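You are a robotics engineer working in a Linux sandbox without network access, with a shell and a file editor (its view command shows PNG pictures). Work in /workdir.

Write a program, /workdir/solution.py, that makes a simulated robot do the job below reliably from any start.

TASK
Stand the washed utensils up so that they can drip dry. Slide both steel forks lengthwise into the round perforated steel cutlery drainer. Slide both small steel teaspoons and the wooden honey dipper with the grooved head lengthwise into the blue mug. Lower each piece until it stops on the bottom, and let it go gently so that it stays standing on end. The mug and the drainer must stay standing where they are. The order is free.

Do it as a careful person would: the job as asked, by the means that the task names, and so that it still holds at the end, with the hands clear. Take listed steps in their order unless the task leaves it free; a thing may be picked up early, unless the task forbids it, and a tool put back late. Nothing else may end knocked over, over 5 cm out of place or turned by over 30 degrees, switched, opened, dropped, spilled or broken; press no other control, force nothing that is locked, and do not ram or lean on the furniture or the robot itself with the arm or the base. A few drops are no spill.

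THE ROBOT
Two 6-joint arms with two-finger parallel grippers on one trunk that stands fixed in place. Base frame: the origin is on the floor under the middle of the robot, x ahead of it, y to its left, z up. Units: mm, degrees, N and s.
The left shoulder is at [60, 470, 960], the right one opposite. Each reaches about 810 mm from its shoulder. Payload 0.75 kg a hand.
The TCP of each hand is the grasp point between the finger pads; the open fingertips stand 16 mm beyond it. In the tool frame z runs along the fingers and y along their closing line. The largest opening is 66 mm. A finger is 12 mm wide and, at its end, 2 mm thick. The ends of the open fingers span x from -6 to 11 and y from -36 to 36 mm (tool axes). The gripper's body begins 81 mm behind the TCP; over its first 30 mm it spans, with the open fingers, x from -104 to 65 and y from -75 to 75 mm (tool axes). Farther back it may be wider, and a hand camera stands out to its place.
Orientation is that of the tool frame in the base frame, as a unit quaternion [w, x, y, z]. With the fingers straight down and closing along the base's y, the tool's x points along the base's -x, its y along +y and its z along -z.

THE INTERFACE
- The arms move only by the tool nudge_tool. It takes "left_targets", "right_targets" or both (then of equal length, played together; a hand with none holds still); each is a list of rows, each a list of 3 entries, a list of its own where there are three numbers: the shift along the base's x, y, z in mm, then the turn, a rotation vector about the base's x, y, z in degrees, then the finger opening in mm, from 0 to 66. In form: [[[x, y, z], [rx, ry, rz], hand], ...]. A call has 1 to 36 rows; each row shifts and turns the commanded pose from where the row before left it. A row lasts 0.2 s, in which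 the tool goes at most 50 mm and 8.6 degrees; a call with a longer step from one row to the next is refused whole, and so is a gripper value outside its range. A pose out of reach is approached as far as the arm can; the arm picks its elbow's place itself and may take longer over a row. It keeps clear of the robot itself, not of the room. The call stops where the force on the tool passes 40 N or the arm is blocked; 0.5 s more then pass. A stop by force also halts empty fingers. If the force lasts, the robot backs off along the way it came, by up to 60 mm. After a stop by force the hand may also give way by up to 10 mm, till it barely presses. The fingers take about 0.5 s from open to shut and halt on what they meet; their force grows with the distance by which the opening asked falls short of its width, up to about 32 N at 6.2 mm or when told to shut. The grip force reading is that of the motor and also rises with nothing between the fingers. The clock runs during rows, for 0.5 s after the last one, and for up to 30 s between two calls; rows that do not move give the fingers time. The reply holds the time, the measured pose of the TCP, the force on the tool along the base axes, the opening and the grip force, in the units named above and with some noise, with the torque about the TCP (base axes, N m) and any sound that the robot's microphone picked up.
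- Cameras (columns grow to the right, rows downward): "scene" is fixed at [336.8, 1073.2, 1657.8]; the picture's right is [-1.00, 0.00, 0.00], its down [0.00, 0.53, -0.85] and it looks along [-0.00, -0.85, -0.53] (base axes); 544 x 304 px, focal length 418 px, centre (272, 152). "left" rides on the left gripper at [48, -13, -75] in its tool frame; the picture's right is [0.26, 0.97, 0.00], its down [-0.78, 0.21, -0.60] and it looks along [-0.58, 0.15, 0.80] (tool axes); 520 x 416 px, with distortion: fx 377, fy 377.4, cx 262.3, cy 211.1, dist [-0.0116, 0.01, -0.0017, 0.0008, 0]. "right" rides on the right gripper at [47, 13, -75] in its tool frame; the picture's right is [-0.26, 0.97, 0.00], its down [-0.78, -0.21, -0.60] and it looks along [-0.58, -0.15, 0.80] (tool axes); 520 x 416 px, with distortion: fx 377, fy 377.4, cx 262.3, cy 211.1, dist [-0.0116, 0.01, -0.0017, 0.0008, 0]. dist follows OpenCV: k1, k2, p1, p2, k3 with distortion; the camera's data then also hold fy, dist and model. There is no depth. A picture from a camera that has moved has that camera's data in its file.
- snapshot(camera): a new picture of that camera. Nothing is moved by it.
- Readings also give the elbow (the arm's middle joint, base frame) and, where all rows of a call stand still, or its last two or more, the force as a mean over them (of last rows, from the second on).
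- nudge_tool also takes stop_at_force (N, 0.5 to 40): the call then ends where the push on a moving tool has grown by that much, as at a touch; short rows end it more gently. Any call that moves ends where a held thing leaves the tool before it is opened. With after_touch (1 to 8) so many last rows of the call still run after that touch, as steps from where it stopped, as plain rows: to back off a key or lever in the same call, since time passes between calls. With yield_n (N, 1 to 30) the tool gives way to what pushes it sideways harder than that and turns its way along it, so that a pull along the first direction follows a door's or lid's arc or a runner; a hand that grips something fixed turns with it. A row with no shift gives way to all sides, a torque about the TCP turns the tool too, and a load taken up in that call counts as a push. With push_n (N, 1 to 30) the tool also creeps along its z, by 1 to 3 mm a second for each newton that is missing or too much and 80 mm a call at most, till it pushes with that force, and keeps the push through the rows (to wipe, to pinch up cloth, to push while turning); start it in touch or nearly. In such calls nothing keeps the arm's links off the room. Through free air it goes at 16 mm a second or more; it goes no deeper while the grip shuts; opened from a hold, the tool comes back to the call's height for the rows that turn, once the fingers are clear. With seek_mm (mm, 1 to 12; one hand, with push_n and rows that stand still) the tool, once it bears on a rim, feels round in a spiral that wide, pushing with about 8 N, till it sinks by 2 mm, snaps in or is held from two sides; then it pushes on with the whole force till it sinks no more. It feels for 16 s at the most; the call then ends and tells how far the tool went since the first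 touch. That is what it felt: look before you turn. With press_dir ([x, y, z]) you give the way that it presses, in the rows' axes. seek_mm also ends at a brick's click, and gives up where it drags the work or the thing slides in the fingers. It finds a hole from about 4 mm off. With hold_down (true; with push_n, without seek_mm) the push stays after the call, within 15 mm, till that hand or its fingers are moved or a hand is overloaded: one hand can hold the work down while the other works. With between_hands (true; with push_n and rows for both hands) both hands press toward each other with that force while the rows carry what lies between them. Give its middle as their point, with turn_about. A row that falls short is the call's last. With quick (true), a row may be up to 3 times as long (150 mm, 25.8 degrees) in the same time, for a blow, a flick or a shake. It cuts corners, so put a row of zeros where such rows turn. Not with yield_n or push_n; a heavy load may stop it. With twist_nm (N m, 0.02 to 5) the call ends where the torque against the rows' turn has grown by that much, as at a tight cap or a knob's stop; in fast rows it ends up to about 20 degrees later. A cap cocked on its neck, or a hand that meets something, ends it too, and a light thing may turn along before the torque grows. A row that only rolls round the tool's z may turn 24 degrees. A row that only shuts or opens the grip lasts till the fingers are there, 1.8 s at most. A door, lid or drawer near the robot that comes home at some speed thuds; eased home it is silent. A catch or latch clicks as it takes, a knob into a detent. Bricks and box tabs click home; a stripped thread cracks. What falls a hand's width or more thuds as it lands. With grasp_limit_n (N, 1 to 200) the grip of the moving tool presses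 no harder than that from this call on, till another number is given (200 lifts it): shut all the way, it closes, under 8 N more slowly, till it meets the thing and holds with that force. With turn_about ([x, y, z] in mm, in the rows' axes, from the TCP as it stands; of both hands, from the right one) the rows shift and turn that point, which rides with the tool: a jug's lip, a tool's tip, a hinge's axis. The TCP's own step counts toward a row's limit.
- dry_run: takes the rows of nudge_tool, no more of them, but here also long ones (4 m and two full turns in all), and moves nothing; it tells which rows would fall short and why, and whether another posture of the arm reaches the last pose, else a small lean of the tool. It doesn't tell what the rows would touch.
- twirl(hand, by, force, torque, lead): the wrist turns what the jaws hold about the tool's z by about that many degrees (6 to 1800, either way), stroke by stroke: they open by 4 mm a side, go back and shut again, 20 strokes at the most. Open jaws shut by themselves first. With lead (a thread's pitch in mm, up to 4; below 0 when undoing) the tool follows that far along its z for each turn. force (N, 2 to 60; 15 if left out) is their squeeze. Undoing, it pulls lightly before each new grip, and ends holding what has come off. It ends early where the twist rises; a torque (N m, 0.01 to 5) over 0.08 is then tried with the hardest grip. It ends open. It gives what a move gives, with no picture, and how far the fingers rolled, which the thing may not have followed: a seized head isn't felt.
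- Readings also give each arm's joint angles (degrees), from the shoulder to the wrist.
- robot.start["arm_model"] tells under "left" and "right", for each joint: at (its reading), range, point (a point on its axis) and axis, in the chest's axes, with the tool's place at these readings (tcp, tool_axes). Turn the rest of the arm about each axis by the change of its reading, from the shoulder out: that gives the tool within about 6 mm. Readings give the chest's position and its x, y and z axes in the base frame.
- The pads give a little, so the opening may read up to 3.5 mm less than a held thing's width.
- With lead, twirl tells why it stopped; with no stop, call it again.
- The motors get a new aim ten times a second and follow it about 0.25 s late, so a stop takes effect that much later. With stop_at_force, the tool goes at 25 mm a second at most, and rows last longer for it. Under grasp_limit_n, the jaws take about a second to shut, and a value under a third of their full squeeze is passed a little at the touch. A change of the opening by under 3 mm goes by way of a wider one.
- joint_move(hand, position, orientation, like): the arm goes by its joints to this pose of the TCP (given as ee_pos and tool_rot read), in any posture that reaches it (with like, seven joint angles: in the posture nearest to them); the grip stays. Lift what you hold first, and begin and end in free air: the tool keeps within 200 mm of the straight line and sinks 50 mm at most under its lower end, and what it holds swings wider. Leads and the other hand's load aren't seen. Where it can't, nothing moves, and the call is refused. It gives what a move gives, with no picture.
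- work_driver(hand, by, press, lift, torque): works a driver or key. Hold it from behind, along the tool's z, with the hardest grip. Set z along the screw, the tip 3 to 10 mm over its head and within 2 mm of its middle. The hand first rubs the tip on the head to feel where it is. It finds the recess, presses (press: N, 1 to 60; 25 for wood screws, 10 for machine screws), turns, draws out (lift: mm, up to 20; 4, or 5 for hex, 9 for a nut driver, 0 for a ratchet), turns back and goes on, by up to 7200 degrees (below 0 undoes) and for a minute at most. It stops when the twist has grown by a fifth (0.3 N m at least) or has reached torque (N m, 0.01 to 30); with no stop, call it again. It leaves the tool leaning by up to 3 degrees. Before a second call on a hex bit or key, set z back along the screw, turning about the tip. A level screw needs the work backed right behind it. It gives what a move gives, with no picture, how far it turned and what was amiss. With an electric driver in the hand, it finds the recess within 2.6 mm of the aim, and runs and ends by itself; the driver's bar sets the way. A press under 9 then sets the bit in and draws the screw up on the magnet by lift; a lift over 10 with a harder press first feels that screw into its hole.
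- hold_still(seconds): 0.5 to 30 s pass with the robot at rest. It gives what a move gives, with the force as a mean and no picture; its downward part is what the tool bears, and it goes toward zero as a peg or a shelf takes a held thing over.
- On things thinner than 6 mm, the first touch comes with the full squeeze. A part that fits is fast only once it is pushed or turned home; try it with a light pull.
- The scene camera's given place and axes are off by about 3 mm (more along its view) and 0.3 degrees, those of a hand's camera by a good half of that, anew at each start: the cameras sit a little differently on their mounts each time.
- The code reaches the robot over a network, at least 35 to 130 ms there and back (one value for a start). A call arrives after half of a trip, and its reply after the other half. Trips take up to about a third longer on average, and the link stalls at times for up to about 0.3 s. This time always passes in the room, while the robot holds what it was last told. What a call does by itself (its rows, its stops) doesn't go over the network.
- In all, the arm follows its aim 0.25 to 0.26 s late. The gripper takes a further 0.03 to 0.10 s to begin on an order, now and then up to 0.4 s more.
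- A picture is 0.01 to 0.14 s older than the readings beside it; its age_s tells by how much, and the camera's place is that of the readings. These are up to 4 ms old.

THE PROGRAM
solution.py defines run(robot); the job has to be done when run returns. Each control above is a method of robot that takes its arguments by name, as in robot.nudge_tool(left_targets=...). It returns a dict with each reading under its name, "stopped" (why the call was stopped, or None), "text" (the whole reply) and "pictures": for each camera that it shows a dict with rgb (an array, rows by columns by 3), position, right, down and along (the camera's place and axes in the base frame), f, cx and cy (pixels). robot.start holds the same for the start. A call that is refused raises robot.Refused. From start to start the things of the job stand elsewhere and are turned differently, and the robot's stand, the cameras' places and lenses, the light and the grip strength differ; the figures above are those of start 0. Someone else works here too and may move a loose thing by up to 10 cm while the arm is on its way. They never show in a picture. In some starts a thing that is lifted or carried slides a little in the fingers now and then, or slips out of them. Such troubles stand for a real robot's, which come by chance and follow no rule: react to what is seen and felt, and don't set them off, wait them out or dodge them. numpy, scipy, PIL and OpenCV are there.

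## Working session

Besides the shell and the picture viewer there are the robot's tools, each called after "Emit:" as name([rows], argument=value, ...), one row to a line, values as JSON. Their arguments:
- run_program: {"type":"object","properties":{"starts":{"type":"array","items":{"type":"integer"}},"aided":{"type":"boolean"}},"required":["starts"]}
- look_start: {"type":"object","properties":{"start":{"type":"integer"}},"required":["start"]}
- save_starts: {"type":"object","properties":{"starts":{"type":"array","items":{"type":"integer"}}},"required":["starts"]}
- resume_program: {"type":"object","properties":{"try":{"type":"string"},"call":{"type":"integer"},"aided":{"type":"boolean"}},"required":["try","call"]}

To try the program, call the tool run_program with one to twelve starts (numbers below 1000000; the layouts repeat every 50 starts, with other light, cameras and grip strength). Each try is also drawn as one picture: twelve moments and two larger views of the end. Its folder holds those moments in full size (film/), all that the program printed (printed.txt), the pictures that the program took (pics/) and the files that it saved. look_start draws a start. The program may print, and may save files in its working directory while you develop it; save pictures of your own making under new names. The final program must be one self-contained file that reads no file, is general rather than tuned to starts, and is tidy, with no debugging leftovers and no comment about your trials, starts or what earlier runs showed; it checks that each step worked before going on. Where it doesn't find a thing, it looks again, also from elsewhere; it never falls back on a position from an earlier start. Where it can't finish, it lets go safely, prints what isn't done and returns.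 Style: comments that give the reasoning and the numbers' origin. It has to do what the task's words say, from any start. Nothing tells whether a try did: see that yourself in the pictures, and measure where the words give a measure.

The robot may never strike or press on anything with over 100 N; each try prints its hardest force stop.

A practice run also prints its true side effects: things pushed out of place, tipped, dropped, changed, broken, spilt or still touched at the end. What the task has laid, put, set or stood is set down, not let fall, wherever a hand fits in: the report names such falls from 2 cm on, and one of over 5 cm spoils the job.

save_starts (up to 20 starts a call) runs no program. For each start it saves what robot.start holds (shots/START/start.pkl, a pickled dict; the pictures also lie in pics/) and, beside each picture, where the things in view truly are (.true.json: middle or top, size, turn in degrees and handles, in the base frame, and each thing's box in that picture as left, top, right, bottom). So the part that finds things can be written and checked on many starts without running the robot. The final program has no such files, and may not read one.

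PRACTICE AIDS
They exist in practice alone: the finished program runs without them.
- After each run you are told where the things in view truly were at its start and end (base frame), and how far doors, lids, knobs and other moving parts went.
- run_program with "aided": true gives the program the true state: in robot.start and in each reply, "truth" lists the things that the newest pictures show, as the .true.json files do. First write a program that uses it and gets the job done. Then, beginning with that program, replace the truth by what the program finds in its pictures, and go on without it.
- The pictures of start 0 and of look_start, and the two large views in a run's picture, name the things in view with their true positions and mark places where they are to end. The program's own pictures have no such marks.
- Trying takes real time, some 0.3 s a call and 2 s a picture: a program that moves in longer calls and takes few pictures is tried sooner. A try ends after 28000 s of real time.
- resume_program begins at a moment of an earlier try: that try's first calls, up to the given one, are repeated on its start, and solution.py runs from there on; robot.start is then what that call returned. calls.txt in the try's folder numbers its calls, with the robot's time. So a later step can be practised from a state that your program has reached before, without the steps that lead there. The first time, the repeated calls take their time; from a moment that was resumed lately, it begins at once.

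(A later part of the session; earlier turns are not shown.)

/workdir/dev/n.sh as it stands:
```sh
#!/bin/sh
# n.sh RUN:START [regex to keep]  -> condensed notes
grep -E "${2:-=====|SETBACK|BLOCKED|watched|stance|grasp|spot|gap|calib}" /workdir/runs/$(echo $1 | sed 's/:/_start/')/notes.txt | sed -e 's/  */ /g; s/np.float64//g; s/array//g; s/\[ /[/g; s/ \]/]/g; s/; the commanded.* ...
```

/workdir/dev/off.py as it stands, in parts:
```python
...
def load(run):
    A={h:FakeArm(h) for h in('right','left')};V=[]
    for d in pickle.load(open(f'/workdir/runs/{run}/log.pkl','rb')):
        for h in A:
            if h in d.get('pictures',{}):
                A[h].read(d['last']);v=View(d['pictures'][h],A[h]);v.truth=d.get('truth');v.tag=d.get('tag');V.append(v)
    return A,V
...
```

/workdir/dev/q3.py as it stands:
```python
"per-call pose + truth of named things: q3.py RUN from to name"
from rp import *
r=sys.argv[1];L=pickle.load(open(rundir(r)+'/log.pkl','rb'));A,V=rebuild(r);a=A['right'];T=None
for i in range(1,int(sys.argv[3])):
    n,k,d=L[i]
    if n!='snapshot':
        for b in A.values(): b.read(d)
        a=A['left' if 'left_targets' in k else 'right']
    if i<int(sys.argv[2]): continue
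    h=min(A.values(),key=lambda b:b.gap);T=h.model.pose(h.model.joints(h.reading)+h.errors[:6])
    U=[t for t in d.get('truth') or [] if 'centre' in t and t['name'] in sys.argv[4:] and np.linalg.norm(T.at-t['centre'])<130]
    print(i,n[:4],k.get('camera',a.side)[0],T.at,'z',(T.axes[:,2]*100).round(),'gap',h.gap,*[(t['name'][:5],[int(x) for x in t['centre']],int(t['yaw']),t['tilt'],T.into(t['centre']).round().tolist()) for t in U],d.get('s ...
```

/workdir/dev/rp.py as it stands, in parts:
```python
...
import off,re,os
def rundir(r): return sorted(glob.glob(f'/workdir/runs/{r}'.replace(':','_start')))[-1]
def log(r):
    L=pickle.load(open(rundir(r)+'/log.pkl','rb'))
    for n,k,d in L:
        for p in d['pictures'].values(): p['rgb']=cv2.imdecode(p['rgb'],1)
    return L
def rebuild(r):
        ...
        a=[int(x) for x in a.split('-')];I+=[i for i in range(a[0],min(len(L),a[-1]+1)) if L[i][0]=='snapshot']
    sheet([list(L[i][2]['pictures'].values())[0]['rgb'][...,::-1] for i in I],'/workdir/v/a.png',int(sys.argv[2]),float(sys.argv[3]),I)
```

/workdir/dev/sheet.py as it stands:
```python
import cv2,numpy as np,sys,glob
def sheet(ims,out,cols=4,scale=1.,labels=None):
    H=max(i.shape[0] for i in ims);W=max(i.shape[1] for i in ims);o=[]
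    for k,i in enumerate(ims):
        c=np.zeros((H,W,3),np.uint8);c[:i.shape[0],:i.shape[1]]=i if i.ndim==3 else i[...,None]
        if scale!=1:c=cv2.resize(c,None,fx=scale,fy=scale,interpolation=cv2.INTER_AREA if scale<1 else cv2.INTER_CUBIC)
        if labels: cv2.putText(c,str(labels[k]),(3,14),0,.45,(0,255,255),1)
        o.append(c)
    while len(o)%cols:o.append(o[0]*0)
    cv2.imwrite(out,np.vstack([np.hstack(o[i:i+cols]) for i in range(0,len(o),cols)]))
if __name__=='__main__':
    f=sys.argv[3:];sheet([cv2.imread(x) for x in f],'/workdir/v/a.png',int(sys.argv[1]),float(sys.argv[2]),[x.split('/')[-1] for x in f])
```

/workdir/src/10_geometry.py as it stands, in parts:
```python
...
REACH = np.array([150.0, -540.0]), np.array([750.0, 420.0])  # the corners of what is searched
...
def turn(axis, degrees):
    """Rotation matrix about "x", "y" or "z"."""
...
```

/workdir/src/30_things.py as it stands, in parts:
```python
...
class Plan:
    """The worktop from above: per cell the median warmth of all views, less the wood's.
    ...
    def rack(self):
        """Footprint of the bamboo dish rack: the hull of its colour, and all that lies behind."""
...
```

Emit:
run_program(starts=[6,17,18,19,20,21,23,24], aided=true)

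```text
start 6: the program ran to its end; ended at 853 s after 445 calls; force stops 0; side effects: none; picture: runs/019_start6/film.png
truly, at the start (base frame, mm): fork middle [289.0, -336.0, 911.0], turned -83.0 degrees; fork middle [355.0, -330.0, 911.0], turned -90.0 degrees; teaspoon middle [279.0, 157.0, 907.0], turned 88.0 degrees; small spoon middle [359.0, 184.0, 902.0], turned 0.0 degrees; honey dipper middle [419.0, -278.0, 909.0], turned 0.0 degrees; black plate middle [469.0, -29.0, 1168.0], turned -80.0 degrees; mug middle [347.0, -127.0, 947.0], turned 83.0 degrees; drinking glass middle [505.0, -103.0, 1034.0], turned -89.0 degrees; drinking glass middle [541.0, 63.0, 1034.0], turned -10.0 degrees; cutlery drainer middle [560.0, -229.0, 967.0], turned -72.0 degrees; deep bowl middle [570.0, -12.0, 1158.0], turned -77.0 degrees; dish cloth middle [567.0, -364.0, 910.0], its own corners [[466.0, -320.0, 903.0], [474.0, -417.0, 912.0], [664.0, -380.0, 919.0], [662.0, -334.0, 903.0]], 39% lying open; drinking glass middle [573.0, -91.0, 1034.0], turned -69.0 degrees; bamboo dish rack middle [601.0, -6.0, 1021.0], turned -80.0 degrees; nylon fork middle [650.0, -214.0, 998.0], turned -21.0 degrees; flowered plate middle [617.0, -3.0, 1183.0], turned -77.0 degrees
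truly, at the end (base frame, mm): fork middle [524.0, -219.0, 1000.0], turned 5.0 degrees; fork middle [553.0, -270.0, 998.0], turned 83.0 degrees; teaspoon middle [366.0, -169.0, 976.0], turned 163.0 degrees; small spoon middle [338.0, -153.0, 962.0], turned -45.0 degrees; honey dipper middle [320.0, -129.0, 985.0], turned -16.0 degrees; mug middle [347.0, -128.0, 947.0], turned 83.0 degrees; dish cloth middle [566.0, -369.0, 910.0], its own corners [[466.0, -324.0, 903.0], [473.0, -424.0, 912.0], [664.0, -383.0, 918.0], [661.0, -334.0, 903.0]], 40% lying open; cutlery drainer middle [560.0, -229.0, 967.0], turned -72.0 degrees; drinking glass middle [505.0, -103.0, 1034.0], turned -89.0 degrees; black plate middle [469.0, -29.0, 1168.0], turned -80.0 degrees; nylon fork middle [650.0, -214.0, 998.0], turned -21.0 degrees; drinking glass middle [573.0, -91.0, 1034.0], turned -69.0 degrees
Setback: the fork is no longer where it was seen.
All five pieces were stood up.

start 17: the program ran to its end; ended at 892 s after 472 calls; force stops 0; side effects: none; picture: runs/019_start17/film.png
truly, at the start (base frame, mm): fork middle [345.0, -330.0, 911.0], turned -90.0 degrees; cutlery drainer top [610.0, -228.0, 903.0], turned -90.0 degrees; fork middle [399.0, -336.0, 911.0], turned -83.0 degrees; teaspoon middle [317.0, 122.0, 907.0], turned 84.0 degrees; small spoon middle [409.0, 184.0, 902.0], turned 0.0 degrees; honey dipper middle [469.0, -278.0, 909.0], turned 0.0 degrees; mug middle [374.0, -50.0, 947.0], turned -63.0 degrees; black plate middle [519.0, -29.0, 1168.0], turned -80.0 degrees; drinking glass middle [555.0, -103.0, 1034.0], turned -89.0 degrees; drinking glass middle [591.0, 63.0, 1034.0], turned -10.0 degrees; deep bowl middle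 [620.0, -12.0, 1158.0], turned -77.0 degrees; drinking glass middle [623.0, -91.0, 1034.0], turned -69.0 degrees; bamboo dish rack middle [651.0, -6.0, 1021.0], turned -80.0 degrees; cutlery drainer middle [610.0, -229.0, 967.0], turned -72.0 degrees; drinking glass middle [692.0, -78.0, 1034.0], turned -51.0 degrees; dish cloth middle [617.0, -364.0, 910.0], its own corners [[516.0, -320.0, 903.0], [524.0, -417.0, 912.0], [714.0, -380.0, 919.0], [712.0, -334.0, 903.0]], 39% lying open
truly, at the end (base frame, mm): fork middle [583.0, -262.0, 999.0], turned 47.0 degrees; fork middle [636.0, -234.0, 991.0], turned 163.0 degrees; teaspoon middle [371.0, -63.0, 975.0], turned 106.0 degrees; mug top [366.0, -34.0, 907.0], turned -63.0 degrees; small spoon middle [351.0, -51.0, 972.0], turned 4.0 degrees; honey dipper middle [373.0, -6.0, 985.0], turned -99.0 degrees; dish cloth middle [617.0, -364.0, 910.0], its own corners [[515.0, -322.0, 903.0], [525.0, -419.0, 915.0], [714.0, -380.0, 919.0], [712.0, -334.0, 903.0]], 38% lying open; drinking glass middle [555.0, -103.0, 1034.0], turned -89.0 degrees; cutlery drainer middle [610.0, -229.0, 967.0], turned -72.0 degrees; black plate middle [519.0, -29.0, 1168.0], turned -80.0 degrees; mug middle [374.0, -50.0, 947.0], turned -63.0 degrees
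truly, parts that move: tap spout turns from -15 (shut) to 50 (open) degrees: 0 at the start, 0 to 0 on the way, 0 at the end; pan cupboard door turns from 0 (shut) to 92 (open) degrees: 0 at the start, 0 to 0 on the way, 0 at the end
Setback: the fork is no longer where it was seen.
Setback: the right arm was stopped: stopped in row 9 (right hand): the held thing left the tool; the commanded pose is now the measured one.
All five pieces were stood up.

start 18: the program ran to its end; ended at 756 s after 395 calls; force stops 0; side effects: none; picture: runs/019_start18/film.png
truly, at the start (base frame, mm): fork middle [345.0, -230.0, 911.0], turned -90.0 degrees; fork middle [408.0, -160.0, 911.0], turned -99.0 degrees; teaspoon middle [341.0, 166.0, 907.0], turned -82.0 degrees; small spoon middle [409.0, 284.0, 902.0], turned 0.0 degrees; honey dipper middle [469.0, -178.0, 909.0], turned 0.0 degrees; mug middle [388.0, 40.0, 947.0], turned 0.0 degrees; black plate middle [519.0, 71.0, 1168.0], turned -80.0 degrees; drinking glass middle [555.0, -3.0, 1034.0], turned -89.0 degrees; drinking glass middle [591.0, 163.0, 1034.0], turned -10.0 degrees; deep bowl middle [620.0, 88.0, 1158.0], turned -77.0 degrees; drinking glass middle [623.0, 9.0, 1034.0], turned -69.0 degrees; bamboo dish rack middle [651.0, 94.0, 1021.0], turned -80.0 degrees; cutlery drainer middle [610.0, -129.0, 967.0], turned -72.0 degrees; drinking glass middle [692.0, 22.0, 1034.0], turned -51.0 degrees; dish cloth middle [617.0, -264.0, 910.0], its own corners [[516.0, -220.0, 903.0], [524.0, -317.0, 912.0], [714.0, -280.0, 919.0], [712.0, -234.0, 903.0]], 39% lying open
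truly, at the end (base frame, mm): fork middle [583.0, -167.0, 1001.0], turned 47.0 degrees; fork middle [615.0, -171.0, 999.0], turned 84.0 degrees; teaspoon middle [399.0, 47.0, 975.0], turned -169.0 degrees; mug top [370.0, 40.0, 907.0], turned 0.0 degrees; small spoon middle [371.0, 11.0, 974.0], turned 0.0 degrees; honey dipper middle [359.0, 66.0, 984.0], turned -79.0 degrees; black plate middle [519.0, 71.0, 1168.0], turned -80.0 degrees; drinking glass middle [591.0, 163.0, 1034.0], turned -10.0 degrees; mug middle [388.0, 40.0, 947.0], turned 0.0 degrees; dish cloth middle [616.0, -265.0, 910.0], its own corners [[513.0, -224.0, 903.0], [525.0, -321.0, 915.0], [714.0, -279.0, 919.0], [712.0, -234.0, 903.0]], 39% lying open; deep bowl middle [620.0, 88.0, 1158.0], turned -77.0 degrees; tap spout middle [699.0, -606.0, 1189.0], turned to 0.0 degrees (shut -15.0, open 50.0)
truly, parts that move: tap spout turns from -15 (shut) to 50 (open) degrees: 0 at the start, 0 to 0 on the way, 0 at the end; pan cupboard door turns from 0 (shut) to 92 (open) degrees: 0 at the start, 0 to 0 on the way, 0 at the end
All five pieces were stood up.

start 19: the program ran to its end; ended at 792 s after 441 calls; force stops 0; side effects: none; picture: runs/019_start19/film.png
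truly, at the start (base frame, mm): fork middle [338.0, -311.0, 911.0], turned -83.0 degrees; cutlery drainer top [610.0, -228.0, 903.0], turned -90.0 degrees; fork middle [405.0, -330.0, 911.0], turned -90.0 degrees; teaspoon middle [359.0, 39.0, 907.0], turned -155.0 degrees; small spoon middle [409.0, 184.0, 902.0], turned 0.0 degrees; honey dipper middle [469.0, -278.0, 909.0], turned 0.0 degrees; dish cloth middle [617.0, -364.0, 910.0], its own corners [[516.0, -320.0, 903.0], [524.0, -418.0, 912.0], [714.0, -380.0, 919.0], [712.0, -334.0, 903.0]], 39% lying open; cutlery drainer middle [610.0, -229.0, 967.0], turned -72.0 degrees; mug middle [364.0, -132.0, 947.0], turned -2.0 degrees; drinking glass middle [555.0, -103.0, 1034.0], turned -89.0 degrees; nylon fork middle [699.0, -214.0, 998.0], turned -21.0 degrees; drinking glass middle [623.0, -91.0, 1034.0], turned -69.0 degrees; sponge middle [755.0, -314.0, 962.0]; deep nylon spoon middle [737.0, -198.0, 1021.0], turned -61.0 degrees; black plate middle [519.0, -29.0, 1168.0], turned -80.0 degrees; utensil pot middle [709.0, -188.0, 963.0], turned -90.0 degrees
truly, at the end (base frame, mm): fork middle [629.0, -200.0, 996.0], turned -130.0 degrees; cutlery drainer top [610.0, -228.0, 903.0], turned -90.0 degrees; fork middle [607.0, -272.0, 999.0], turned 84.0 degrees; teaspoon middle [371.0, -133.0, 972.0], turned 157.0 degrees; small spoon middle [344.0, -158.0, 972.0], turned 3.0 degrees; honey dipper middle [326.0, -111.0, 985.0], turned -30.0 degrees; mug middle [364.0, -132.0, 947.0], turned -2.0 degrees; drinking glass middle [555.0, -103.0, 1034.0], turned -89.0 degrees; dish cloth middle [617.0, -364.0, 910.0], its own corners [[516.0, -320.0, 903.0], [524.0, -418.0, 912.0], [714.0, -380.0, 919.0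], [712.0, -334.0, 903.0]], 39% lying open; cutlery drainer middle [610.0, -229.0, 967.0], turned -72.0 degrees; black plate middle [519.0, -29.0, 1168.0], turned -80.0 degrees; drinking glass middle [591.0, 63.0, 1034.0], turned -10.0 degrees
Setback: the right arm was stopped: stopped in row 8 (right hand): the held thing left the tool; the commanded pose is now the measured one.
All five pieces were stood up.

start 20: the program ran to its end; ended at 892 s after 484 calls; force stops 0; side effects: none; picture: runs/019_start20/film.png
truly, at the start (base frame, mm): fork middle [352.0, -252.0, 911.0], turned 87.0 degrees; fork middle [420.0, -291.0, 911.0], turned 91.0 degrees; teaspoon middle [351.0, 132.0, 907.0], turned 179.0 degrees; small spoon middle [409.0, 234.0, 902.0], turned 0.0 degrees; honey dipper middle [469.0, -228.0, 909.0], turned 0.0 degrees; mug middle [352.0, -72.0, 947.0], turned 51.0 degrees; black plate middle [519.0, 21.0, 1168.0], turned -80.0 degrees; drinking glass middle [555.0, -53.0, 1034.0], turned -89.0 degrees; drinking glass middle [591.0, 113.0, 1034.0], turned -10.0 degrees; deep bowl middle [620.0, 38.0, 1158.0], turned -77.0 degrees; drinking glass middle [623.0, -41.0, 1034.0], turned -69.0 degrees; cutlery drainer middle [610.0, -179.0, 967.0], turned -72.0 degrees; bamboo dish rack middle [651.0, 44.0, 1021.0], turned -80.0 degrees; dish cloth middle [617.0, -314.0, 910.0], its own corners [[516.0, -270.0, 903.0], [524.0, -368.0, 912.0], [714.0, -330.0, 919.0], [712.0, -284.0, 903.0]], 39% lying open; flowered plate middle [667.0, 47.0, 1183.0], turned -77.0 degrees; nylon fork middle [699.0, -164.0, 998.0], turned -21.0 degrees
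truly, at the end (base frame, mm): fork middle [563.0, -185.0, 1001.0], turned 8.0 degrees; fork middle [603.0, -220.0, 998.0], turned 83.0 degrees; teaspoon middle [346.0, -63.0, 968.0], turned -178.0 degrees; mug top [334.0, -80.0, 907.0], turned 60.0 degrees; small spoon middle [337.0, -93.0, 963.0], turned -18.0 degrees; honey dipper middle [314.0, -65.0, 979.0], turned 48.0 degrees; black plate middle [519.0, 21.0, 1168.0], turned -80.0 degrees; mug middle [343.0, -64.0, 947.0], turned 60.0 degrees; drinking glass middle [591.0, 113.0, 1034.0], turned -10.0 degrees; dish cloth middle [617.0, -315.0, 910.0], its own corners [[516.0, -270.0, 903.0], [524.0, -368.0, 912.0], [715.0, -330.0, 919.0], [712.0, -284.0, 903.0]], 39% lying open; cutlery drainer middle [609.0, -179.0, 967.0], turned -71.0 degrees
Setback: the fork is no longer where it was seen.
All five pieces were stood up.

start 21: the program ran to its end; ended at 1351 s after 746 calls; force stops 2, the hardest at 40 N; side effects: black ladle was pushed out of place; oval tray was pushed out of place; picture: runs/019_start21/film.png
truly, at the start (base frame, mm): fork middle [345.0, -330.0, 911.0], turned -90.0 degrees; fork middle [414.0, -335.0, 911.0], turned 93.0 degrees; teaspoon middle [332.0, 130.0, 907.0], turned 77.0 degrees; small spoon middle [409.0, 184.0, 902.0], turned 0.0 degrees; honey dipper middle [469.0, -278.0, 909.0], turned 0.0 degrees; mug middle [358.0, -102.0, 947.0], turned 121.0 degrees; black plate middle [519.0, -29.0, 1168.0], turned -80.0 degrees; drinking glass middle [591.0, 63.0, 1034.0], turned -10.0 degrees; drinking glass middle [555.0, -103.0, 1034.0], turned -89.0 degrees; deep bowl middle [620.0, -12.0, 1158.0], turned -77.0 degrees; drinking glass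 middle [623.0, -91.0, 1034.0], turned -69.0 degrees; bamboo dish rack middle [651.0, -6.0, 1021.0], turned -80.0 degrees; cutlery drainer middle [610.0, -229.0, 967.0], turned -72.0 degrees; flowered plate middle [667.0, -3.0, 1183.0], turned -77.0 degrees; grey-rimmed plate middle [695.0, 6.0, 1158.0], turned -78.0 degrees; dish cloth middle [617.0, -364.0, 910.0], its own corners [[516.0, -320.0, 903.0], [524.0, -418.0, 912.0], [714.0, -380.0, 919.0], [712.0, -334.0, 903.0]], 39% lying open
truly, at the end (base frame, mm): fork middle [585.0, -268.0, 998.0], turned 44.0 degrees; fork middle [636.0, -211.0, 996.0], turned -137.0 degrees; teaspoon middle [383.0, 64.0, 907.0], turned 56.0 degrees; small spoon middle [378.0, -145.0, 974.0], turned 19.0 degrees; honey dipper middle [342.0, -101.0, 985.0], turned -19.0 degrees; mug middle [357.0, -102.0, 947.0], turned 122.0 degrees; drinking glass middle [574.0, -150.0, 1034.0], turned -80.0 degrees; black plate middle [544.0, -76.0, 1163.0], turned -69.0 degrees; dish cloth middle [616.0, -364.0, 910.0], its own corners [[516.0, -320.0, 903.0], [524.0, -418.0, 913.0], [714.0, -380.0, 919.0], [712.0, -334.0, 903.0]], 38% lying open; cutlery drainer middle [615.0, -240.0, 967.0], turned -74.0 degrees
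Setback: the right arm was stopped: stopped in row 8 (right hand): the force on the tool passed its limit at 40 N (the readings are from after the stop); the commanded pose is now the measured one.
Setback: the teaspoon is no longer where it was seen.
Setback: the fingers shut to 0 mm on a handle of 8 mm.
Setback: the right arm was stopped: stopped in row 13 (right hand): the force on the tool passed its limit at 40 N (the readings are from after the stop); the commanded pose is now the measured one.
Setback: the fingers shut to 0 mm on a handle of 8 mm.
Setback: the fingers shut to 0 mm on a handle of 8 mm.
Not done: a teaspoon is not standing in the mug.

start 23: the program ran to its end; ended at 1152 s after 646 calls; force stops 0; side effects: none; picture: runs/019_start23/film.png
truly, at the start (base frame, mm): fork middle [295.0, -280.0, 911.0], turned -90.0 degrees; fork middle [355.0, -280.0, 911.0], turned -90.0 degrees; teaspoon middle [361.0, 62.0, 907.0], turned -105.0 degrees; small spoon middle [359.0, 234.0, 902.0], turned 0.0 degrees; honey dipper middle [419.0, -228.0, 909.0], turned 0.0 degrees; mug middle [332.0, -109.0, 947.0], turned -1.0 degrees; cutlery drainer middle [532.0, -190.0, 967.0], turned -175.0 degrees; drinking glass middle [505.0, -53.0, 1034.0], turned -89.0 degrees; black plate middle [469.0, 21.0, 1168.0], turned -80.0 degrees; dish cloth middle [567.0, -314.0, 910.0], its own corners [[466.0, -270.0, 903.0], [474.0, -368.0, 912.0], [664.0, -330.0, 919.0], [662.0, -284.0, 903.0]], 39% lying open; drinking glass middle [573.0, -41.0, 1034.0], turned -69.0 degrees; nylon fork middle [649.0, -164.0, 998.0], turned -21.0 degrees; deep nylon spoon middle [687.0, -148.0, 1021.0], turned -61.0 degrees; deep bowl middle [570.0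, 38.0, 1158.0], turned -77.0 degrees; utensil pot middle [659.0, -138.0, 963.0], turned -90.0 degrees; drinking glass middle [642.0, -29.0, 1034.0], turned -51.0 degrees
truly, at the end (base frame, mm): fork middle [511.0, -227.0, 999.0], turned 47.0 degrees; fork middle [563.0, -215.0, 1001.0], turned 116.0 degrees; teaspoon middle [361.0, 62.0, 907.0], turned -105.0 degrees; small spoon middle [308.0, -137.0, 974.0], turned -2.0 degrees; honey dipper middle [333.0, -87.0, 985.0], turned 8.0 degrees; mug middle [332.0, -109.0, 947.0], turned -1.0 degrees; black plate middle [469.0, 21.0, 1168.0], turned -80.0 degrees; cutlery drainer middle [532.0, -190.0, 967.0], turned -175.0 degrees; dish cloth middle [567.0, -314.0, 910.0], its own corners [[466.0, -270.0, 903.0], [474.0, -368.0, 912.0], [664.0, -330.0, 919.0], [662.0, -284.0, 903.0]], 39% lying open; deep bowl middle [570.0, 38.0, 1158.0], turned -77.0 degrees; drinking glass middle [505.0, -53.0, 1034.0], turned -89.0 degrees; tap spout middle [649.0, -656.0, 1189.0], turned to 0.0 degrees (shut -15.0, open 50.0); nylon fork middle [649.0, -164.0, 998.0], turned -21.0 degrees; flowered plate middle [617.0, 47.0, 1183.0], turned -77.0 degrees
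truly, parts that move: tap spout turns from -15 (shut) to 50 (open) degrees: 0 at the start, 0 to 0 on the way, 0 at the end
Setback: the fork is no longer where it was seen.
Setback: the teaspoon is no longer where it was seen.
Setback: there is no room for the right hand at the teaspoon.
Setback: the teaspoon is no longer where it was seen.
Not done: a teaspoon is not standing in the mug.

start 24: the program ran to its end; ended at 792 s after 420 calls; force stops 0; side effects: none; picture: runs/019_start24/film.png
truly, at the start (base frame, mm): fork middle [395.0, -330.0, 911.0], turned -90.0 degrees; fork middle [459.0, -356.0, 911.0], turned -101.0 degrees; teaspoon middle [390.0, 159.0, 907.0], turned 88.0 degrees; small spoon middle [459.0, 184.0, 902.0], turned 0.0 degrees; honey dipper middle [519.0, -278.0, 909.0], turned 0.0 degrees; mug middle [420.0, -52.0, 947.0], turned -23.0 degrees; cutlery drainer middle [619.0, -249.0, 967.0], turned 89.0 degrees; black plate middle [569.0, -29.0, 1168.0], turned -80.0 degrees; dish cloth middle [667.0, -364.0, 910.0], its own corners [[566.0, -320.0, 903.0], [574.0, -418.0, 912.0], [764.0, -380.0, 919.0], [762.0, -334.0, 903.0]], 39% lying open; drinking glass middle [605.0, -103.0, 1034.0], turned -89.0 degrees; drinking glass middle [641.0, 63.0, 1034.0], turned -10.0 degrees; drinking glass middle [673.0, -91.0, 1034.0], turned -69.0 degrees; deep bowl middle [670.0, -12.0, 1158.0], turned -77.0 degrees; bamboo dish rack middle [701.0, -6.0, 1021.0], turned -80.0 degrees; utensil pot middle [759.0, -188.0, 963.0], turned -90.0 degrees; sponge middle [805.0, -314.0, 962.0]
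truly, at the end (base frame, mm): fork middle [608.0, -292.0, 999.0], turned 72.0 degrees; fork middle [575.0, -245.0, 999.0], turned 10.0 degrees; teaspoon middle [404.0, -71.0, 973.0], turned 97.0 degrees; small spoon middle [379.0, -48.0, 973.0], turned -15.0 degrees; honey dipper middle [408.0, -17.0, 985.0], turned -110.0 degrees; cutlery drainer middle [618.0, -250.0, 967.0], turned 87.0 degrees; mug middle [420.0, -52.0, 947.0], turned -23.0 degrees
truly, parts that move: pan cupboard door turns from 0 (shut) to 92 (open) degrees: 0 at the start, 0 to 0 on the way, 0 at the end; tap spout turns from -15 (shut) to 50 (open) degrees: 0 at the start, 0 to 0 on the way, 0 at the end
Setback: the fork is no longer where it was seen.
All five pieces were stood up.
```

```bash
cd /workdir; for s in 21 23; do echo "== $s"; dev/n.sh 019:$s '=====|SETBACK|grasp|spot|gap|refit|tap|calib|BLOCK|raising' 150; done
```

```text
== 21
[39] calibration 2869 [1. -0.1 0.4 -0.9 -1.9 0.1 0.5 1.7 3.3 -0.1 0.2 -0.1] [-0.5 0.2 0. -0. 2.2 -4.7 -0.7 0.3 1.3 -0.2 -0. 0.]
[39] ===== fork right [347.2 -327. 906.6] 0.46
[45] grasp fork 20 0 0 29.97 0.0
[47] refit 0.4 [0.2 -2.9 0.]
[49] refit 0.4 [0.4 0.1 0.]
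[59] gap 10.5 10.76
[59] raising -1 220 -40 1 [89. 194.9 -19.1] 323.72
[59] raising 1 -60 0 1 [49.5 97.4 -9.6] 42.04
[96] ===== fork right [416.1 -331. 906.6] 0.4
[96] grasp fork 20 0 0 85.1 0.0
[98] refit 0.37 [0.6 2.1 0.]
[100] refit 0.33 [0.1 -0.1 0.]
[110] gap 10.5 10.76
[110] raising -1 20 -40 1 [0. 0. 0.] 20.0
[110] raising 1 -140 40 1 [50. 0. 0.] 86.63
[130] SETBACK the right arm was stopped: stopped in row 8 (right hand): the force on the tool passed its limit at 40 N (the readings are from after th
[181] ===== teaspoon left [404. 186.4 901.1] 0.5
[188] grasp teaspoon 20 -5 0 15.56 2.71
[191] refit 0.4 [0.5 -0.4 0.]
[193] refit 0.37 [0.4 0.5 0.]
[203] gap 8.4 8.76
[203] raising -1 -240 40 2 [-1.1 -140. -3.2] 196.39
[203] raising 1 0 0 1 [-1.1 -140. -3.2] 23.25
[243] ===== teaspoon left [328.5 131.5 907.6] 0.48
[243] grasp teaspoon 14 0 0 55.69 0.0
[246] refit 0.31 [0.7 0.9 0.]
[248] refit 0.03 [-1.4 0.6 0.]
[248] SETBACK the teaspoon is no longer where it was seen 30.0
[288] ===== teaspoon left [384.6 62.1 907.5] 0.42
[295] grasp teaspoon 14 -5 0 13.75 1.57
[298] refit 0.33 [0.3 0.5 0.]
[300] refit 0.22 [-0.6 1.5 0.]
[309] gap 0.0 8.45
[309] SETBACK the fingers shut to 0 mm on a handle of 8 mm 0.0
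[349] ===== honey dipper right [469.9 -273.4 909.2] 0.46
[356] grasp honey dipper 22 0 4 12.4 0.55
[358] refit 0.42 [1. 0.6 0.]
[360] refit 0.34 [0. -2.4 0.]
[372] tap 0.37 [1. -2.4 -0.9]
[375] tap 0.28 [1.5 -2.4 -1.]
[376] gap 6.8 7.4
[376] raising -1 240 -40 1 [-0. 79. -5.1] 73.84
[376] raising 1 0 40 1 [-0. 79. -5.1] 24.25
[415] ===== fork right [412.7 -329.4 906.1] 0.39
[421] grasp fork 20 0 0 84.65 0.0
[423] refit 0.4 [0.3 1.9 0.]
[425] refit 0.32 [0.6 0. 0.]
[435] gap 10.5 10.76
[435] raising -1 20 -40 1 [0. 0. 0.] 20.0
[435] raising 1 -160 40 1 [97.3 -97.2 -9.3] 80.34
[468] SETBACK the right arm was stopped: stopped in row 13 (right hand): the force on the tool passed its limit at 40 N (the readings are from after t
[507] ===== teaspoon left [382.1 62.4 907.5] 0.43
[514] grasp teaspoon 20 -5 0 15.42 2.71
[517] refit 0.27 [-0.5 0.6 0.]
[519] refit 0.24 [2. 1.1 0.]
[530] gap 0.0 8.17
[530] SETBACK the fingers shut to 0 mm on a handle of 8 mm 0.0
[570] ===== teaspoon left [383. 62.8 907.2] 0.38
[577] grasp teaspoon 20 -5 0 15.16 2.71
[580] refit 0.26 [-0.5 0.8 0.]
[582] refit 0.26 [0.8 -0.3 0.]
[591] gap 0.0 8.17
[591] SETBACK the fingers shut to 0 mm on a handle of 8 mm 0.0
== 23
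[39] calibration 2998 [0.1 0.3 -0.2 -1.5 1.7 3. 1.1 -1. -0. -0.1 -0.1 -0.1] [-0.1 0.2 -0.4 1.4 0.3 -0.2 -0.9 0.5 -1.7 -0. -0. 0.]
[39] ===== fork right [290.8 -281.5 905.8] 0.41
[45] grasp fork none
[45] grasp fork 97.5 0 0 63.06 0.0
[47] refit 0.28 [0.4 -1.9 0.]
[49] refit 0.3 [0.5 0.6 0.]
[58] gap 6.2 6.49
[58] spot [-10.6 -28.1 0.] 0.75
[70] grasp fork 20 0 0 22.28 0.0
[72] refit 0.41 [-0.3 -1.8 0.7]
[74] refit 0.39 [0.6 -0. 0.]
[84] gap 10.7 10.76
[84] raising -1 240 -40 1 [55. 194.8 -19.] 385.05
[84] raising 1 -40 0 1 [55. 194.8 -19.] 64.68
[122] ===== fork right [350.5 -283.1 906.6] 0.43
[122] grasp fork 20 -5 0 11.95 2.03
[124] refit 0.39 [0.9 0. 0.]
[126] refit 0.04 [0.5 0.9 0.]
[126] SETBACK the fork is no longer where it was seen 29.9
[165] ===== fork right [285.4 -253. 906.4] 0.36
[172] grasp fork none
[172] grasp fork 97.5 0 0 37.06 0.0
[174] refit 0.32 [0.6 -1.5 0.]
[176] refit 0.38 [-0.6 -0.5 0.]
[185] gap 6.0 6.15
[185] spot [7.2 -59.6 0.] 1.5
[197] grasp fork 20 0 0 30.26 0.0
[199] refit 0.44 [0.7 1. 0.5]
[201] refit 0.4 [0. 0.2 0.]
[211] gap 10.7 10.76
[211] raising -1 260 -40 1 [159.9 182. -18.4] 361.91
[211] raising 1 0 0 1 [119.9 182. -18.4] 38.93
[248] ===== teaspoon left [356.8 230.9 902.6] 0.47
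[255] grasp teaspoon 14 -5 0 13.27 1.62
[257] refit 0.39 [0.8 1.1 0.]
[259] refit 0.35 [0. -0.2 0.]
[269] gap 8.3 8.7
[269] raising -1 -260 40 1 [-53.5 -140. -2.7] 243.72
[269] raising 1 0 0 1 [-3.5 -140. -2.7] 24.14
[309] ===== teaspoon left [358.1 58.6 908.1] 0.32
[309] grasp teaspoon none
[309] grasp teaspoon 81.2 0 20 17.23 3.77
[311] refit 0.0 [0. 0. 0.]
[311] SETBACK the teaspoon is no longer where it was seen 29.9
[352] ===== honey dipper right [417. -233.2 909.3] 0.51
[359] grasp honey dipper none
[359] grasp honey dipper 91.64 0 12 12.42 1.15
[361] refit 0.34 [1.3 3.5 0.]
[363] refit 0.4 [0. -1.5 0.]
[374] tap 1.1 [0.6 -0.6 0.8]
[377] tap 0.83 [-0.2 -1.2 0.1]
[378] gap 6.5 7.4
[378] spot [-53. -53. 0.] 1.88
[390] grasp honey dipper 22 0 0 26.76 0.0
[392] refit 0.42 [1.1 -3.9 -0.1]
[394] refit 0.37 [-0.3 -0.3 0.]
[404] gap 6.8 7.4
[404] raising -1 220 -40 1 [100.2 78.3 -5.4] 203.93
[404] raising 1 0 0 1 [20.3 156.6 -10.7] 21.92
[443] ===== teaspoon right [358.1 58.9 908.4] 0.32
[443] grasp teaspoon none
[443] grasp teaspoon none
[443] grasp teaspoon none
[443] SETBACK there is no room for the right hand at the teaspoon 65.8
[482] ===== teaspoon left [358.4 58.9 907.9] 0.32
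[488] grasp teaspoon none
[488] grasp teaspoon 81.2 0 20 17.23 3.77
[490] refit 0.0 [0. 0. 0.]
[490] SETBACK the teaspoon is no longer where it was seen 29.9
```

```bash
cd /workdir/dev; python3 ev.py 019:21 | cut -c1-150 | head -40; python3 ev.py 019:20 | cut -c1-150 | head -20
```

```text
019_start21
   63 116.3 MOVED black plate 6 [ 525.  -28. 1168.] -80.0 91 hands [275, 88]
   112 207.9 MOVED black plate 13 [ 537.  -26. 1163.] -79.0 77 hands [208, 448]
   130 252.7 stopped in row 8 (right hand): the force on the tool passed its limit at 40 N (the readings are from after the stop); the commande
   143 272.8 MOVED fork 4 [ 411. -333.  911.] 93.0 0 hands [77, 754]
   247 469.7 MOVED teaspoon 90 [388.  60. 907.] 77.0 13 hands [541, 79]
   407 748.8 in hand honey dipper [-51.4   0.5   3.9] -> [-49.4  -0.2   1.9] gap 10.8
   468 874.2 stopped in row 13 (right hand): the force on the tool passed its limit at 40 N (the readings are from after the stop); the command
   468 874.2 MOVED black plate 61 [ 587.  -41. 1195.] -72.0 70 hands [198, 488]
   468 874.2 MOVED deep bowl 54 [ 669.  -17. 1180.] -70.0 55 hands [239, 523]
   468 874.2 MOVED bamboo dish rack 37 [ 681.  -14. 1041.] -73.0 7 hands [272, 549]
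   471 883.8 MOVED black plate 50 [ 544.  -76. 1163.] -69.0 77 hands [311, 495]
   471 883.8 MOVED cutlery drainer 12 [ 615. -240.  967.] -74.0 0 hands [372, 708]
   471 883.8 MOVED deep bowl 36 [ 626.  -48. 1158.] -67.0 62 hands [394, 518]
   471 883.8 MOVED bamboo dish rack 32 [ 653.  -38. 1021.] -71.0 0 hands [439, 553]
   471 883.8 MOVED flowered plate 29 [ 671.  -32. 1182.] -68.0 81 hands [443, 535]
   475 888.7 MOVED utensil pot 5 [ 709. -193.  963.] -87.0 0 hands [431, 719]
   481 897.9 MOVED deep nylon spoon 12 [ 743. -204. 1012.] -111.0 31 hands [337, 733]
   483 899.4 MOVED grey-rimmed plate 25 [ 695.  -19. 1158.] -69.0 77 hands [334, 543]
   592 1097.2 MOVED teaspoon 6 [383.  64. 907.] 56.0 13 hands [544, 59]
019_start20
   57 104.3 MOVED fork 19 [ 439. -289.  911.] 76.0 0 hands [256, 708]
   57 104.3 MOVED honey dipper 9 [ 478. -228.  909.] -2.0 86 hands [227, 664]
   78 154.9 in hand fork [-77.9  -2.5   5.9] -> [-75.9  -2.7   1.5] gap 10.6
   87 165.2 MOVED fork 4 [ 442. -291.  911.] 79.0 1 hands [200, 726]
   214 403.3 MOVED small spoon 33 [412. 232. 935.] 1.0 89 hands [692, 16]
   215 405.5 MOVED small spoon 62 [350. 234. 935.] 1.0 89 hands [687, 16]
   216 407.1 MOVED small spoon 23 [349. 233. 912.] 1.0 89 hands [694, 16]
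   218 409.1 MOVED small spoon 5 [348. 233. 907.] 1.0 89 hands [696, 16]
   220 411.2 MOVED small spoon 5 [348. 233. 902.] 1.0 89 hands [698, 16]
   295 538.1 MOVED teaspoon 34 [354. 131. 941.] 180.0 4 hands [580, 12]
   296 541.7 MOVED teaspoon 138 [397. 262. 942.] 180.0 5 hands [707, 11]
   297 543.3 MOVED teaspoon 22 [396. 261. 920.] 179.0 4 hands [713, 10]
   299 545.3 MOVED teaspoon 5 [396. 261. 915.] 179.0 4 hands [715, 11]
   301 547.3 MOVED teaspoon 5 [396. 261. 910.] 179.0 4 hands [716, 11]
   349 618.4 in hand teaspoon [-52.4  -3.4  11.1] -> [-51.4  -2.5   9.3] gap 8.2
   406 741.8 in hand honey dipper [-63.9   0.5   3.2] -> [-62.8   0.8  -0.5] gap 6.9
   426 789.2 in hand honey dipper [-63.    1.3  -0.8] -> [-62.8   0.   -2.4] gap 6.9
   426 789.2 MOVED mug 4 [349. -71. 950.] 52.0 4 hands [148, 487]
   428 791.8 MOVED mug 5 [346. -68. 948.] 55.0 0 hands [125, 485]
```

```bash
cd /workdir/dev; cat off.py; cat > rk.py <<'E'
"plan warmth + rack mask vs truth: rk.py RUN.."
from rp import *
R=[r[14:] for a in sys.argv[1:] for r in sorted(glob.glob('/workdir/runs/'+a.replace(':','_start')+'*' * (':' not in a)))]
ims=[]
for r in R:
    A,V=rebuild(r);S=list(V.values())[:18];P=Plan(S,[]);m=P.rack()
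    im=cv2.applyColorMap(np.uint8(np.clip((P.warmth+.3)/.6,0,1)*255),cv2.COLORMAP_TURBO)
    cv2.drawContours(im,cv2.findContours(np.uint8(m),0,1)[0],-1,(255,255,255),1)
    T=[t for v in S for t in v.truth or [] if t['name']=='black plate']
    if T:
        c=np.array(T[0]['centre'])+[132,23,0];q=np.array([[-174,-124,0],[174,-124,0],[174,124,0],[-174,124,0]])@turn('z',10).T+c
        cv2.polylines(im,[np.int32((q[:,:2]-REACH[0])/2)[:,::-1]],True,(0,0,0),1)
    print(r,[round(a.wood,3) for a in A.values()])
    ims.append(im[::-1,::-1])
sheet(ims,'/workdir/v/a.png',3,.9,[r[9:] for r in R])
E
python3 rk.py 019
```

```text
"offline helpers: load src/*.py into this namespace and rebuild Views from logs"
import glob,pickle,sys,time
sys.path.insert(0,'/workdir/dev')
from sheet import sheet
for _f in sorted(glob.glob('/workdir/src/*.py')): exec(compile(open(_f).read(),_f,'exec'))
np.set_printoptions(precision=1,suppress=True,linewidth=220)
START=pickle.load(open('/workdir/shots/0/start.pkl','rb'))
class FakeArm:
    def __init__(s,side): s.side=side;s.model=Kinematics(side,START);s.errors=np.zeros(12)
    def read(s,d):
        s.reading=Pose(d[s.side+'_ee_pos'],Rotation.from_quat(d[s.side+'_tool_rot'],scalar_first=True).as_matrix());s.gap=d[s.side+'_finger_gap']
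def load(run):
    A={h:FakeArm(h) for h in('right','left')};V=[]
    for d in pickle.load(open(f'/workdir/runs/{run}/log.pkl','rb')):
        for h in A:
            if h in d.get('pictures',{}):
                A[h].read(d['last']);v=View(d['pictures'][h],A[h]);v.truth=d.get('truth');v.tag=d.get('tag');V.append(v)
    return A,V
def truth(V):
    T={}
    for v in V:
        for t in v.truth:
            if 'centre' in t and t not in T.setdefault(t['name'],[]): T[t['name']].append(t)
    return T
S9=[2,3,4,8,9,11,13,15,22,25]
def loadc(s):
    A,V=load(f'009_start{s}');E=pickle.load(open(f'/workdir/runs/009_start{s}/err.pkl','rb'))
    for h in A: A[h].errors=E[h]
    return A,V
_lc=loadc
def loadc(s):
    A,V=_lc(s)
    for h in A: A[h].wood=wood_warmth([v for v in V if v.arm is A[h]])
    return A,V
def note(*a): print(*a)
019_start17 [0.176, 0.071]
019_start18 [0.238, 0.29]
019_start19 [0.234, 0.226]
019_start20 [0.26, 0.256]
019_start21 [0.261, 0.291]
019_start23 [0.169, 0.185]
019_start24 [0.298, 0.272]
019_start6 [0.149, 0.182]
```

View /workdir/v/a.png

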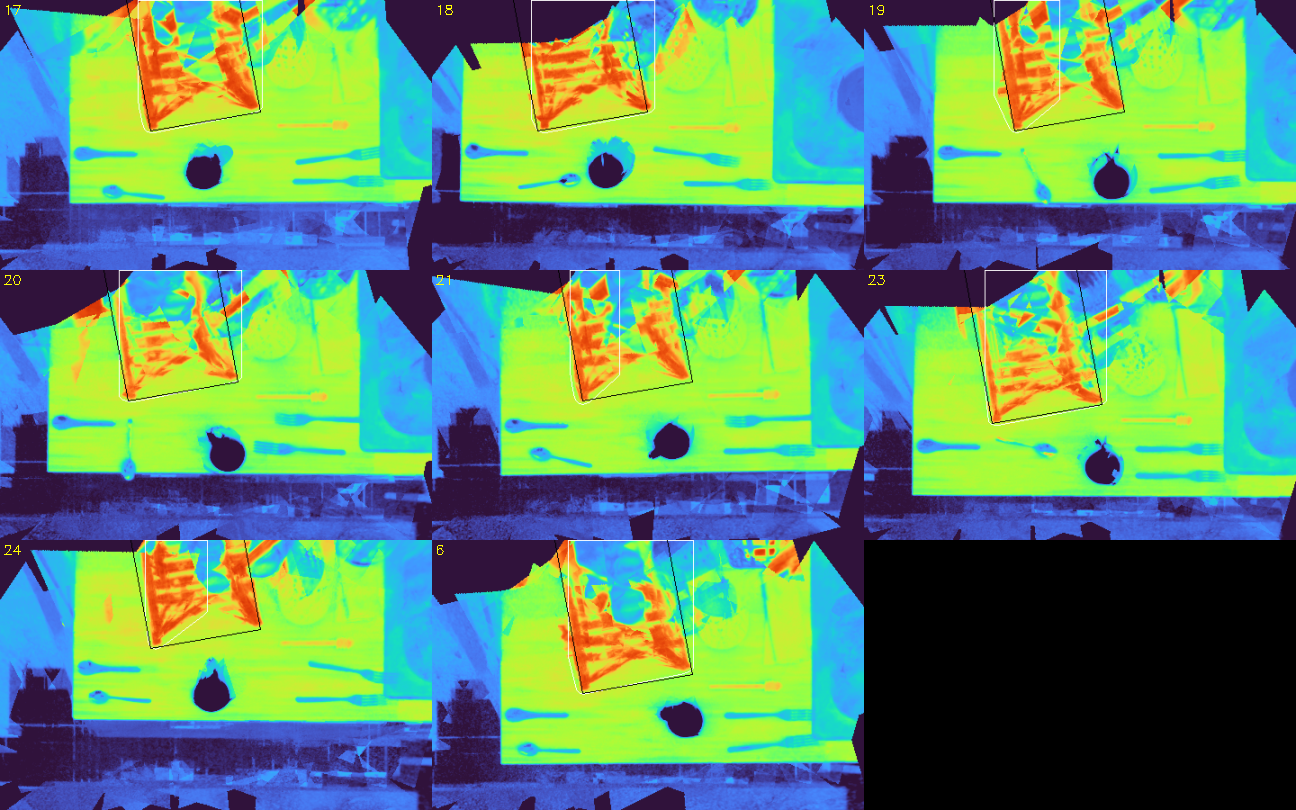

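```bash
cd /workdir/dev; ./n.sh 019:21 'sink' 150 | sed -n '8p;14,16p'; python3 q3.py 019:21 297 311 teaspoon | cut -c1-150; python3 - <<'E'
from rp import *
ims=[];N=[]
for r,I in (('019:21',(298,300,517,519,580,582)),('019:23',(311,490,47))):
    L=pickle.load(open(rundir(r)+'/log.pkl','rb'))
    for i in I: ims.append(cv2.imdecode(list(L[i][2]['pictures'].values())[0]['rgb'],1)[...,::-1]);N.append(i)
sheet(ims,'/workdir/v/a.png',3,.8,N)
E
```

```text
[368] sink [10.7 7.1 5.9 3.3 1.4 -0.4 -0.5 -0.5] [1.6 -2. -0.5] 6.37
297 nudg l [370.9  14.4 990.4] z [ -8. -11. -99.] gap 30.0 ('teasp', [388, 60, 907], 77, 13, [-58.0, -13.0, 76.0]) 
298 snap l [370.9  14.4 990.4] z [ -8. -11. -99.] gap 30.0 ('teasp', [388, 60, 907], 77, 13, [-58.0, -13.0, 76.0]) 
299 nudg l [372.5   9.3 932. ] z [  -2.   -8. -100.] gap 30.0 ('teasp', [388, 60, 907], 77, 13, [-55.0, -4.0, 21.0]) 
300 snap l [372.5   9.3 932. ] z [  -2.   -8. -100.] gap 30.0 ('teasp', [388, 60, 907], 77, 13, [-55.0, -4.0, 21.0]) 
301 nudg l [374.6  10.1 924.6] z [  -2.   -9. -100.] gap 30.0 ('teasp', [388, 60, 907], 77, 13, [-53.0, -2.0, 13.0]) 
302 nudg l [374.4  11.4 920.1] z [  -3.   -8. -100.] gap 30.0 ('teasp', [388, 60, 907], 77, 13, [-51.0, -2.0, 9.0]) 
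303 nudg l [374.   11.4 919. ] z [  -3.   -8. -100.] gap 30.0 ('teasp', [388, 60, 907], 77, 13, [-51.0, -3.0, 8.0]) 
304 nudg l [374.2  11.7 917.9] z [  -3.   -8. -100.] gap 30.0 ('teasp', [388, 60, 907], 77, 13, [-51.0, -3.0, 6.0]) 
305 nudg l [374.3  11.4 915.5] z [  -3.   -9. -100.] gap 30.0 ('teasp', [388, 60, 907], 77, 13, [-51.0, -2.0, 4.0]) 
306 nudg l [374.3  11.4 915.1] z [  -3.   -9. -100.] gap 30.0 ('teasp', [388, 60, 907], 77, 13, [-51.0, -2.0, 4.0]) 
307 nudg l [374.3  11.4 914.8] z [  -2.   -8. -100.] gap 29.7 ('teasp', [388, 60, 907], 77, 13, [-51.0, -2.0, 3.0]) 
308 nudg l [373.   12.5 916.9] z [  -3.   -8. -100.] gap 30.0 ('teasp', [388, 60, 907], 77, 13, [-50.0, -4.0, 6.0]) 
309 nudg l [373.1  12.1 917.4] z [  -3.   -8. -100.] gap 0.0 ('teasp', [389, 60, 907], 74, 4, [-51.0, -5.0, 6.0]) 
310 nudg l [374.2  12.1 917.3] z [  -3.   -8. -100.] gap 24.0 ('teasp', [386, 61, 907], 71, 13, [-51.0, -0.0, 6.0]) 
```

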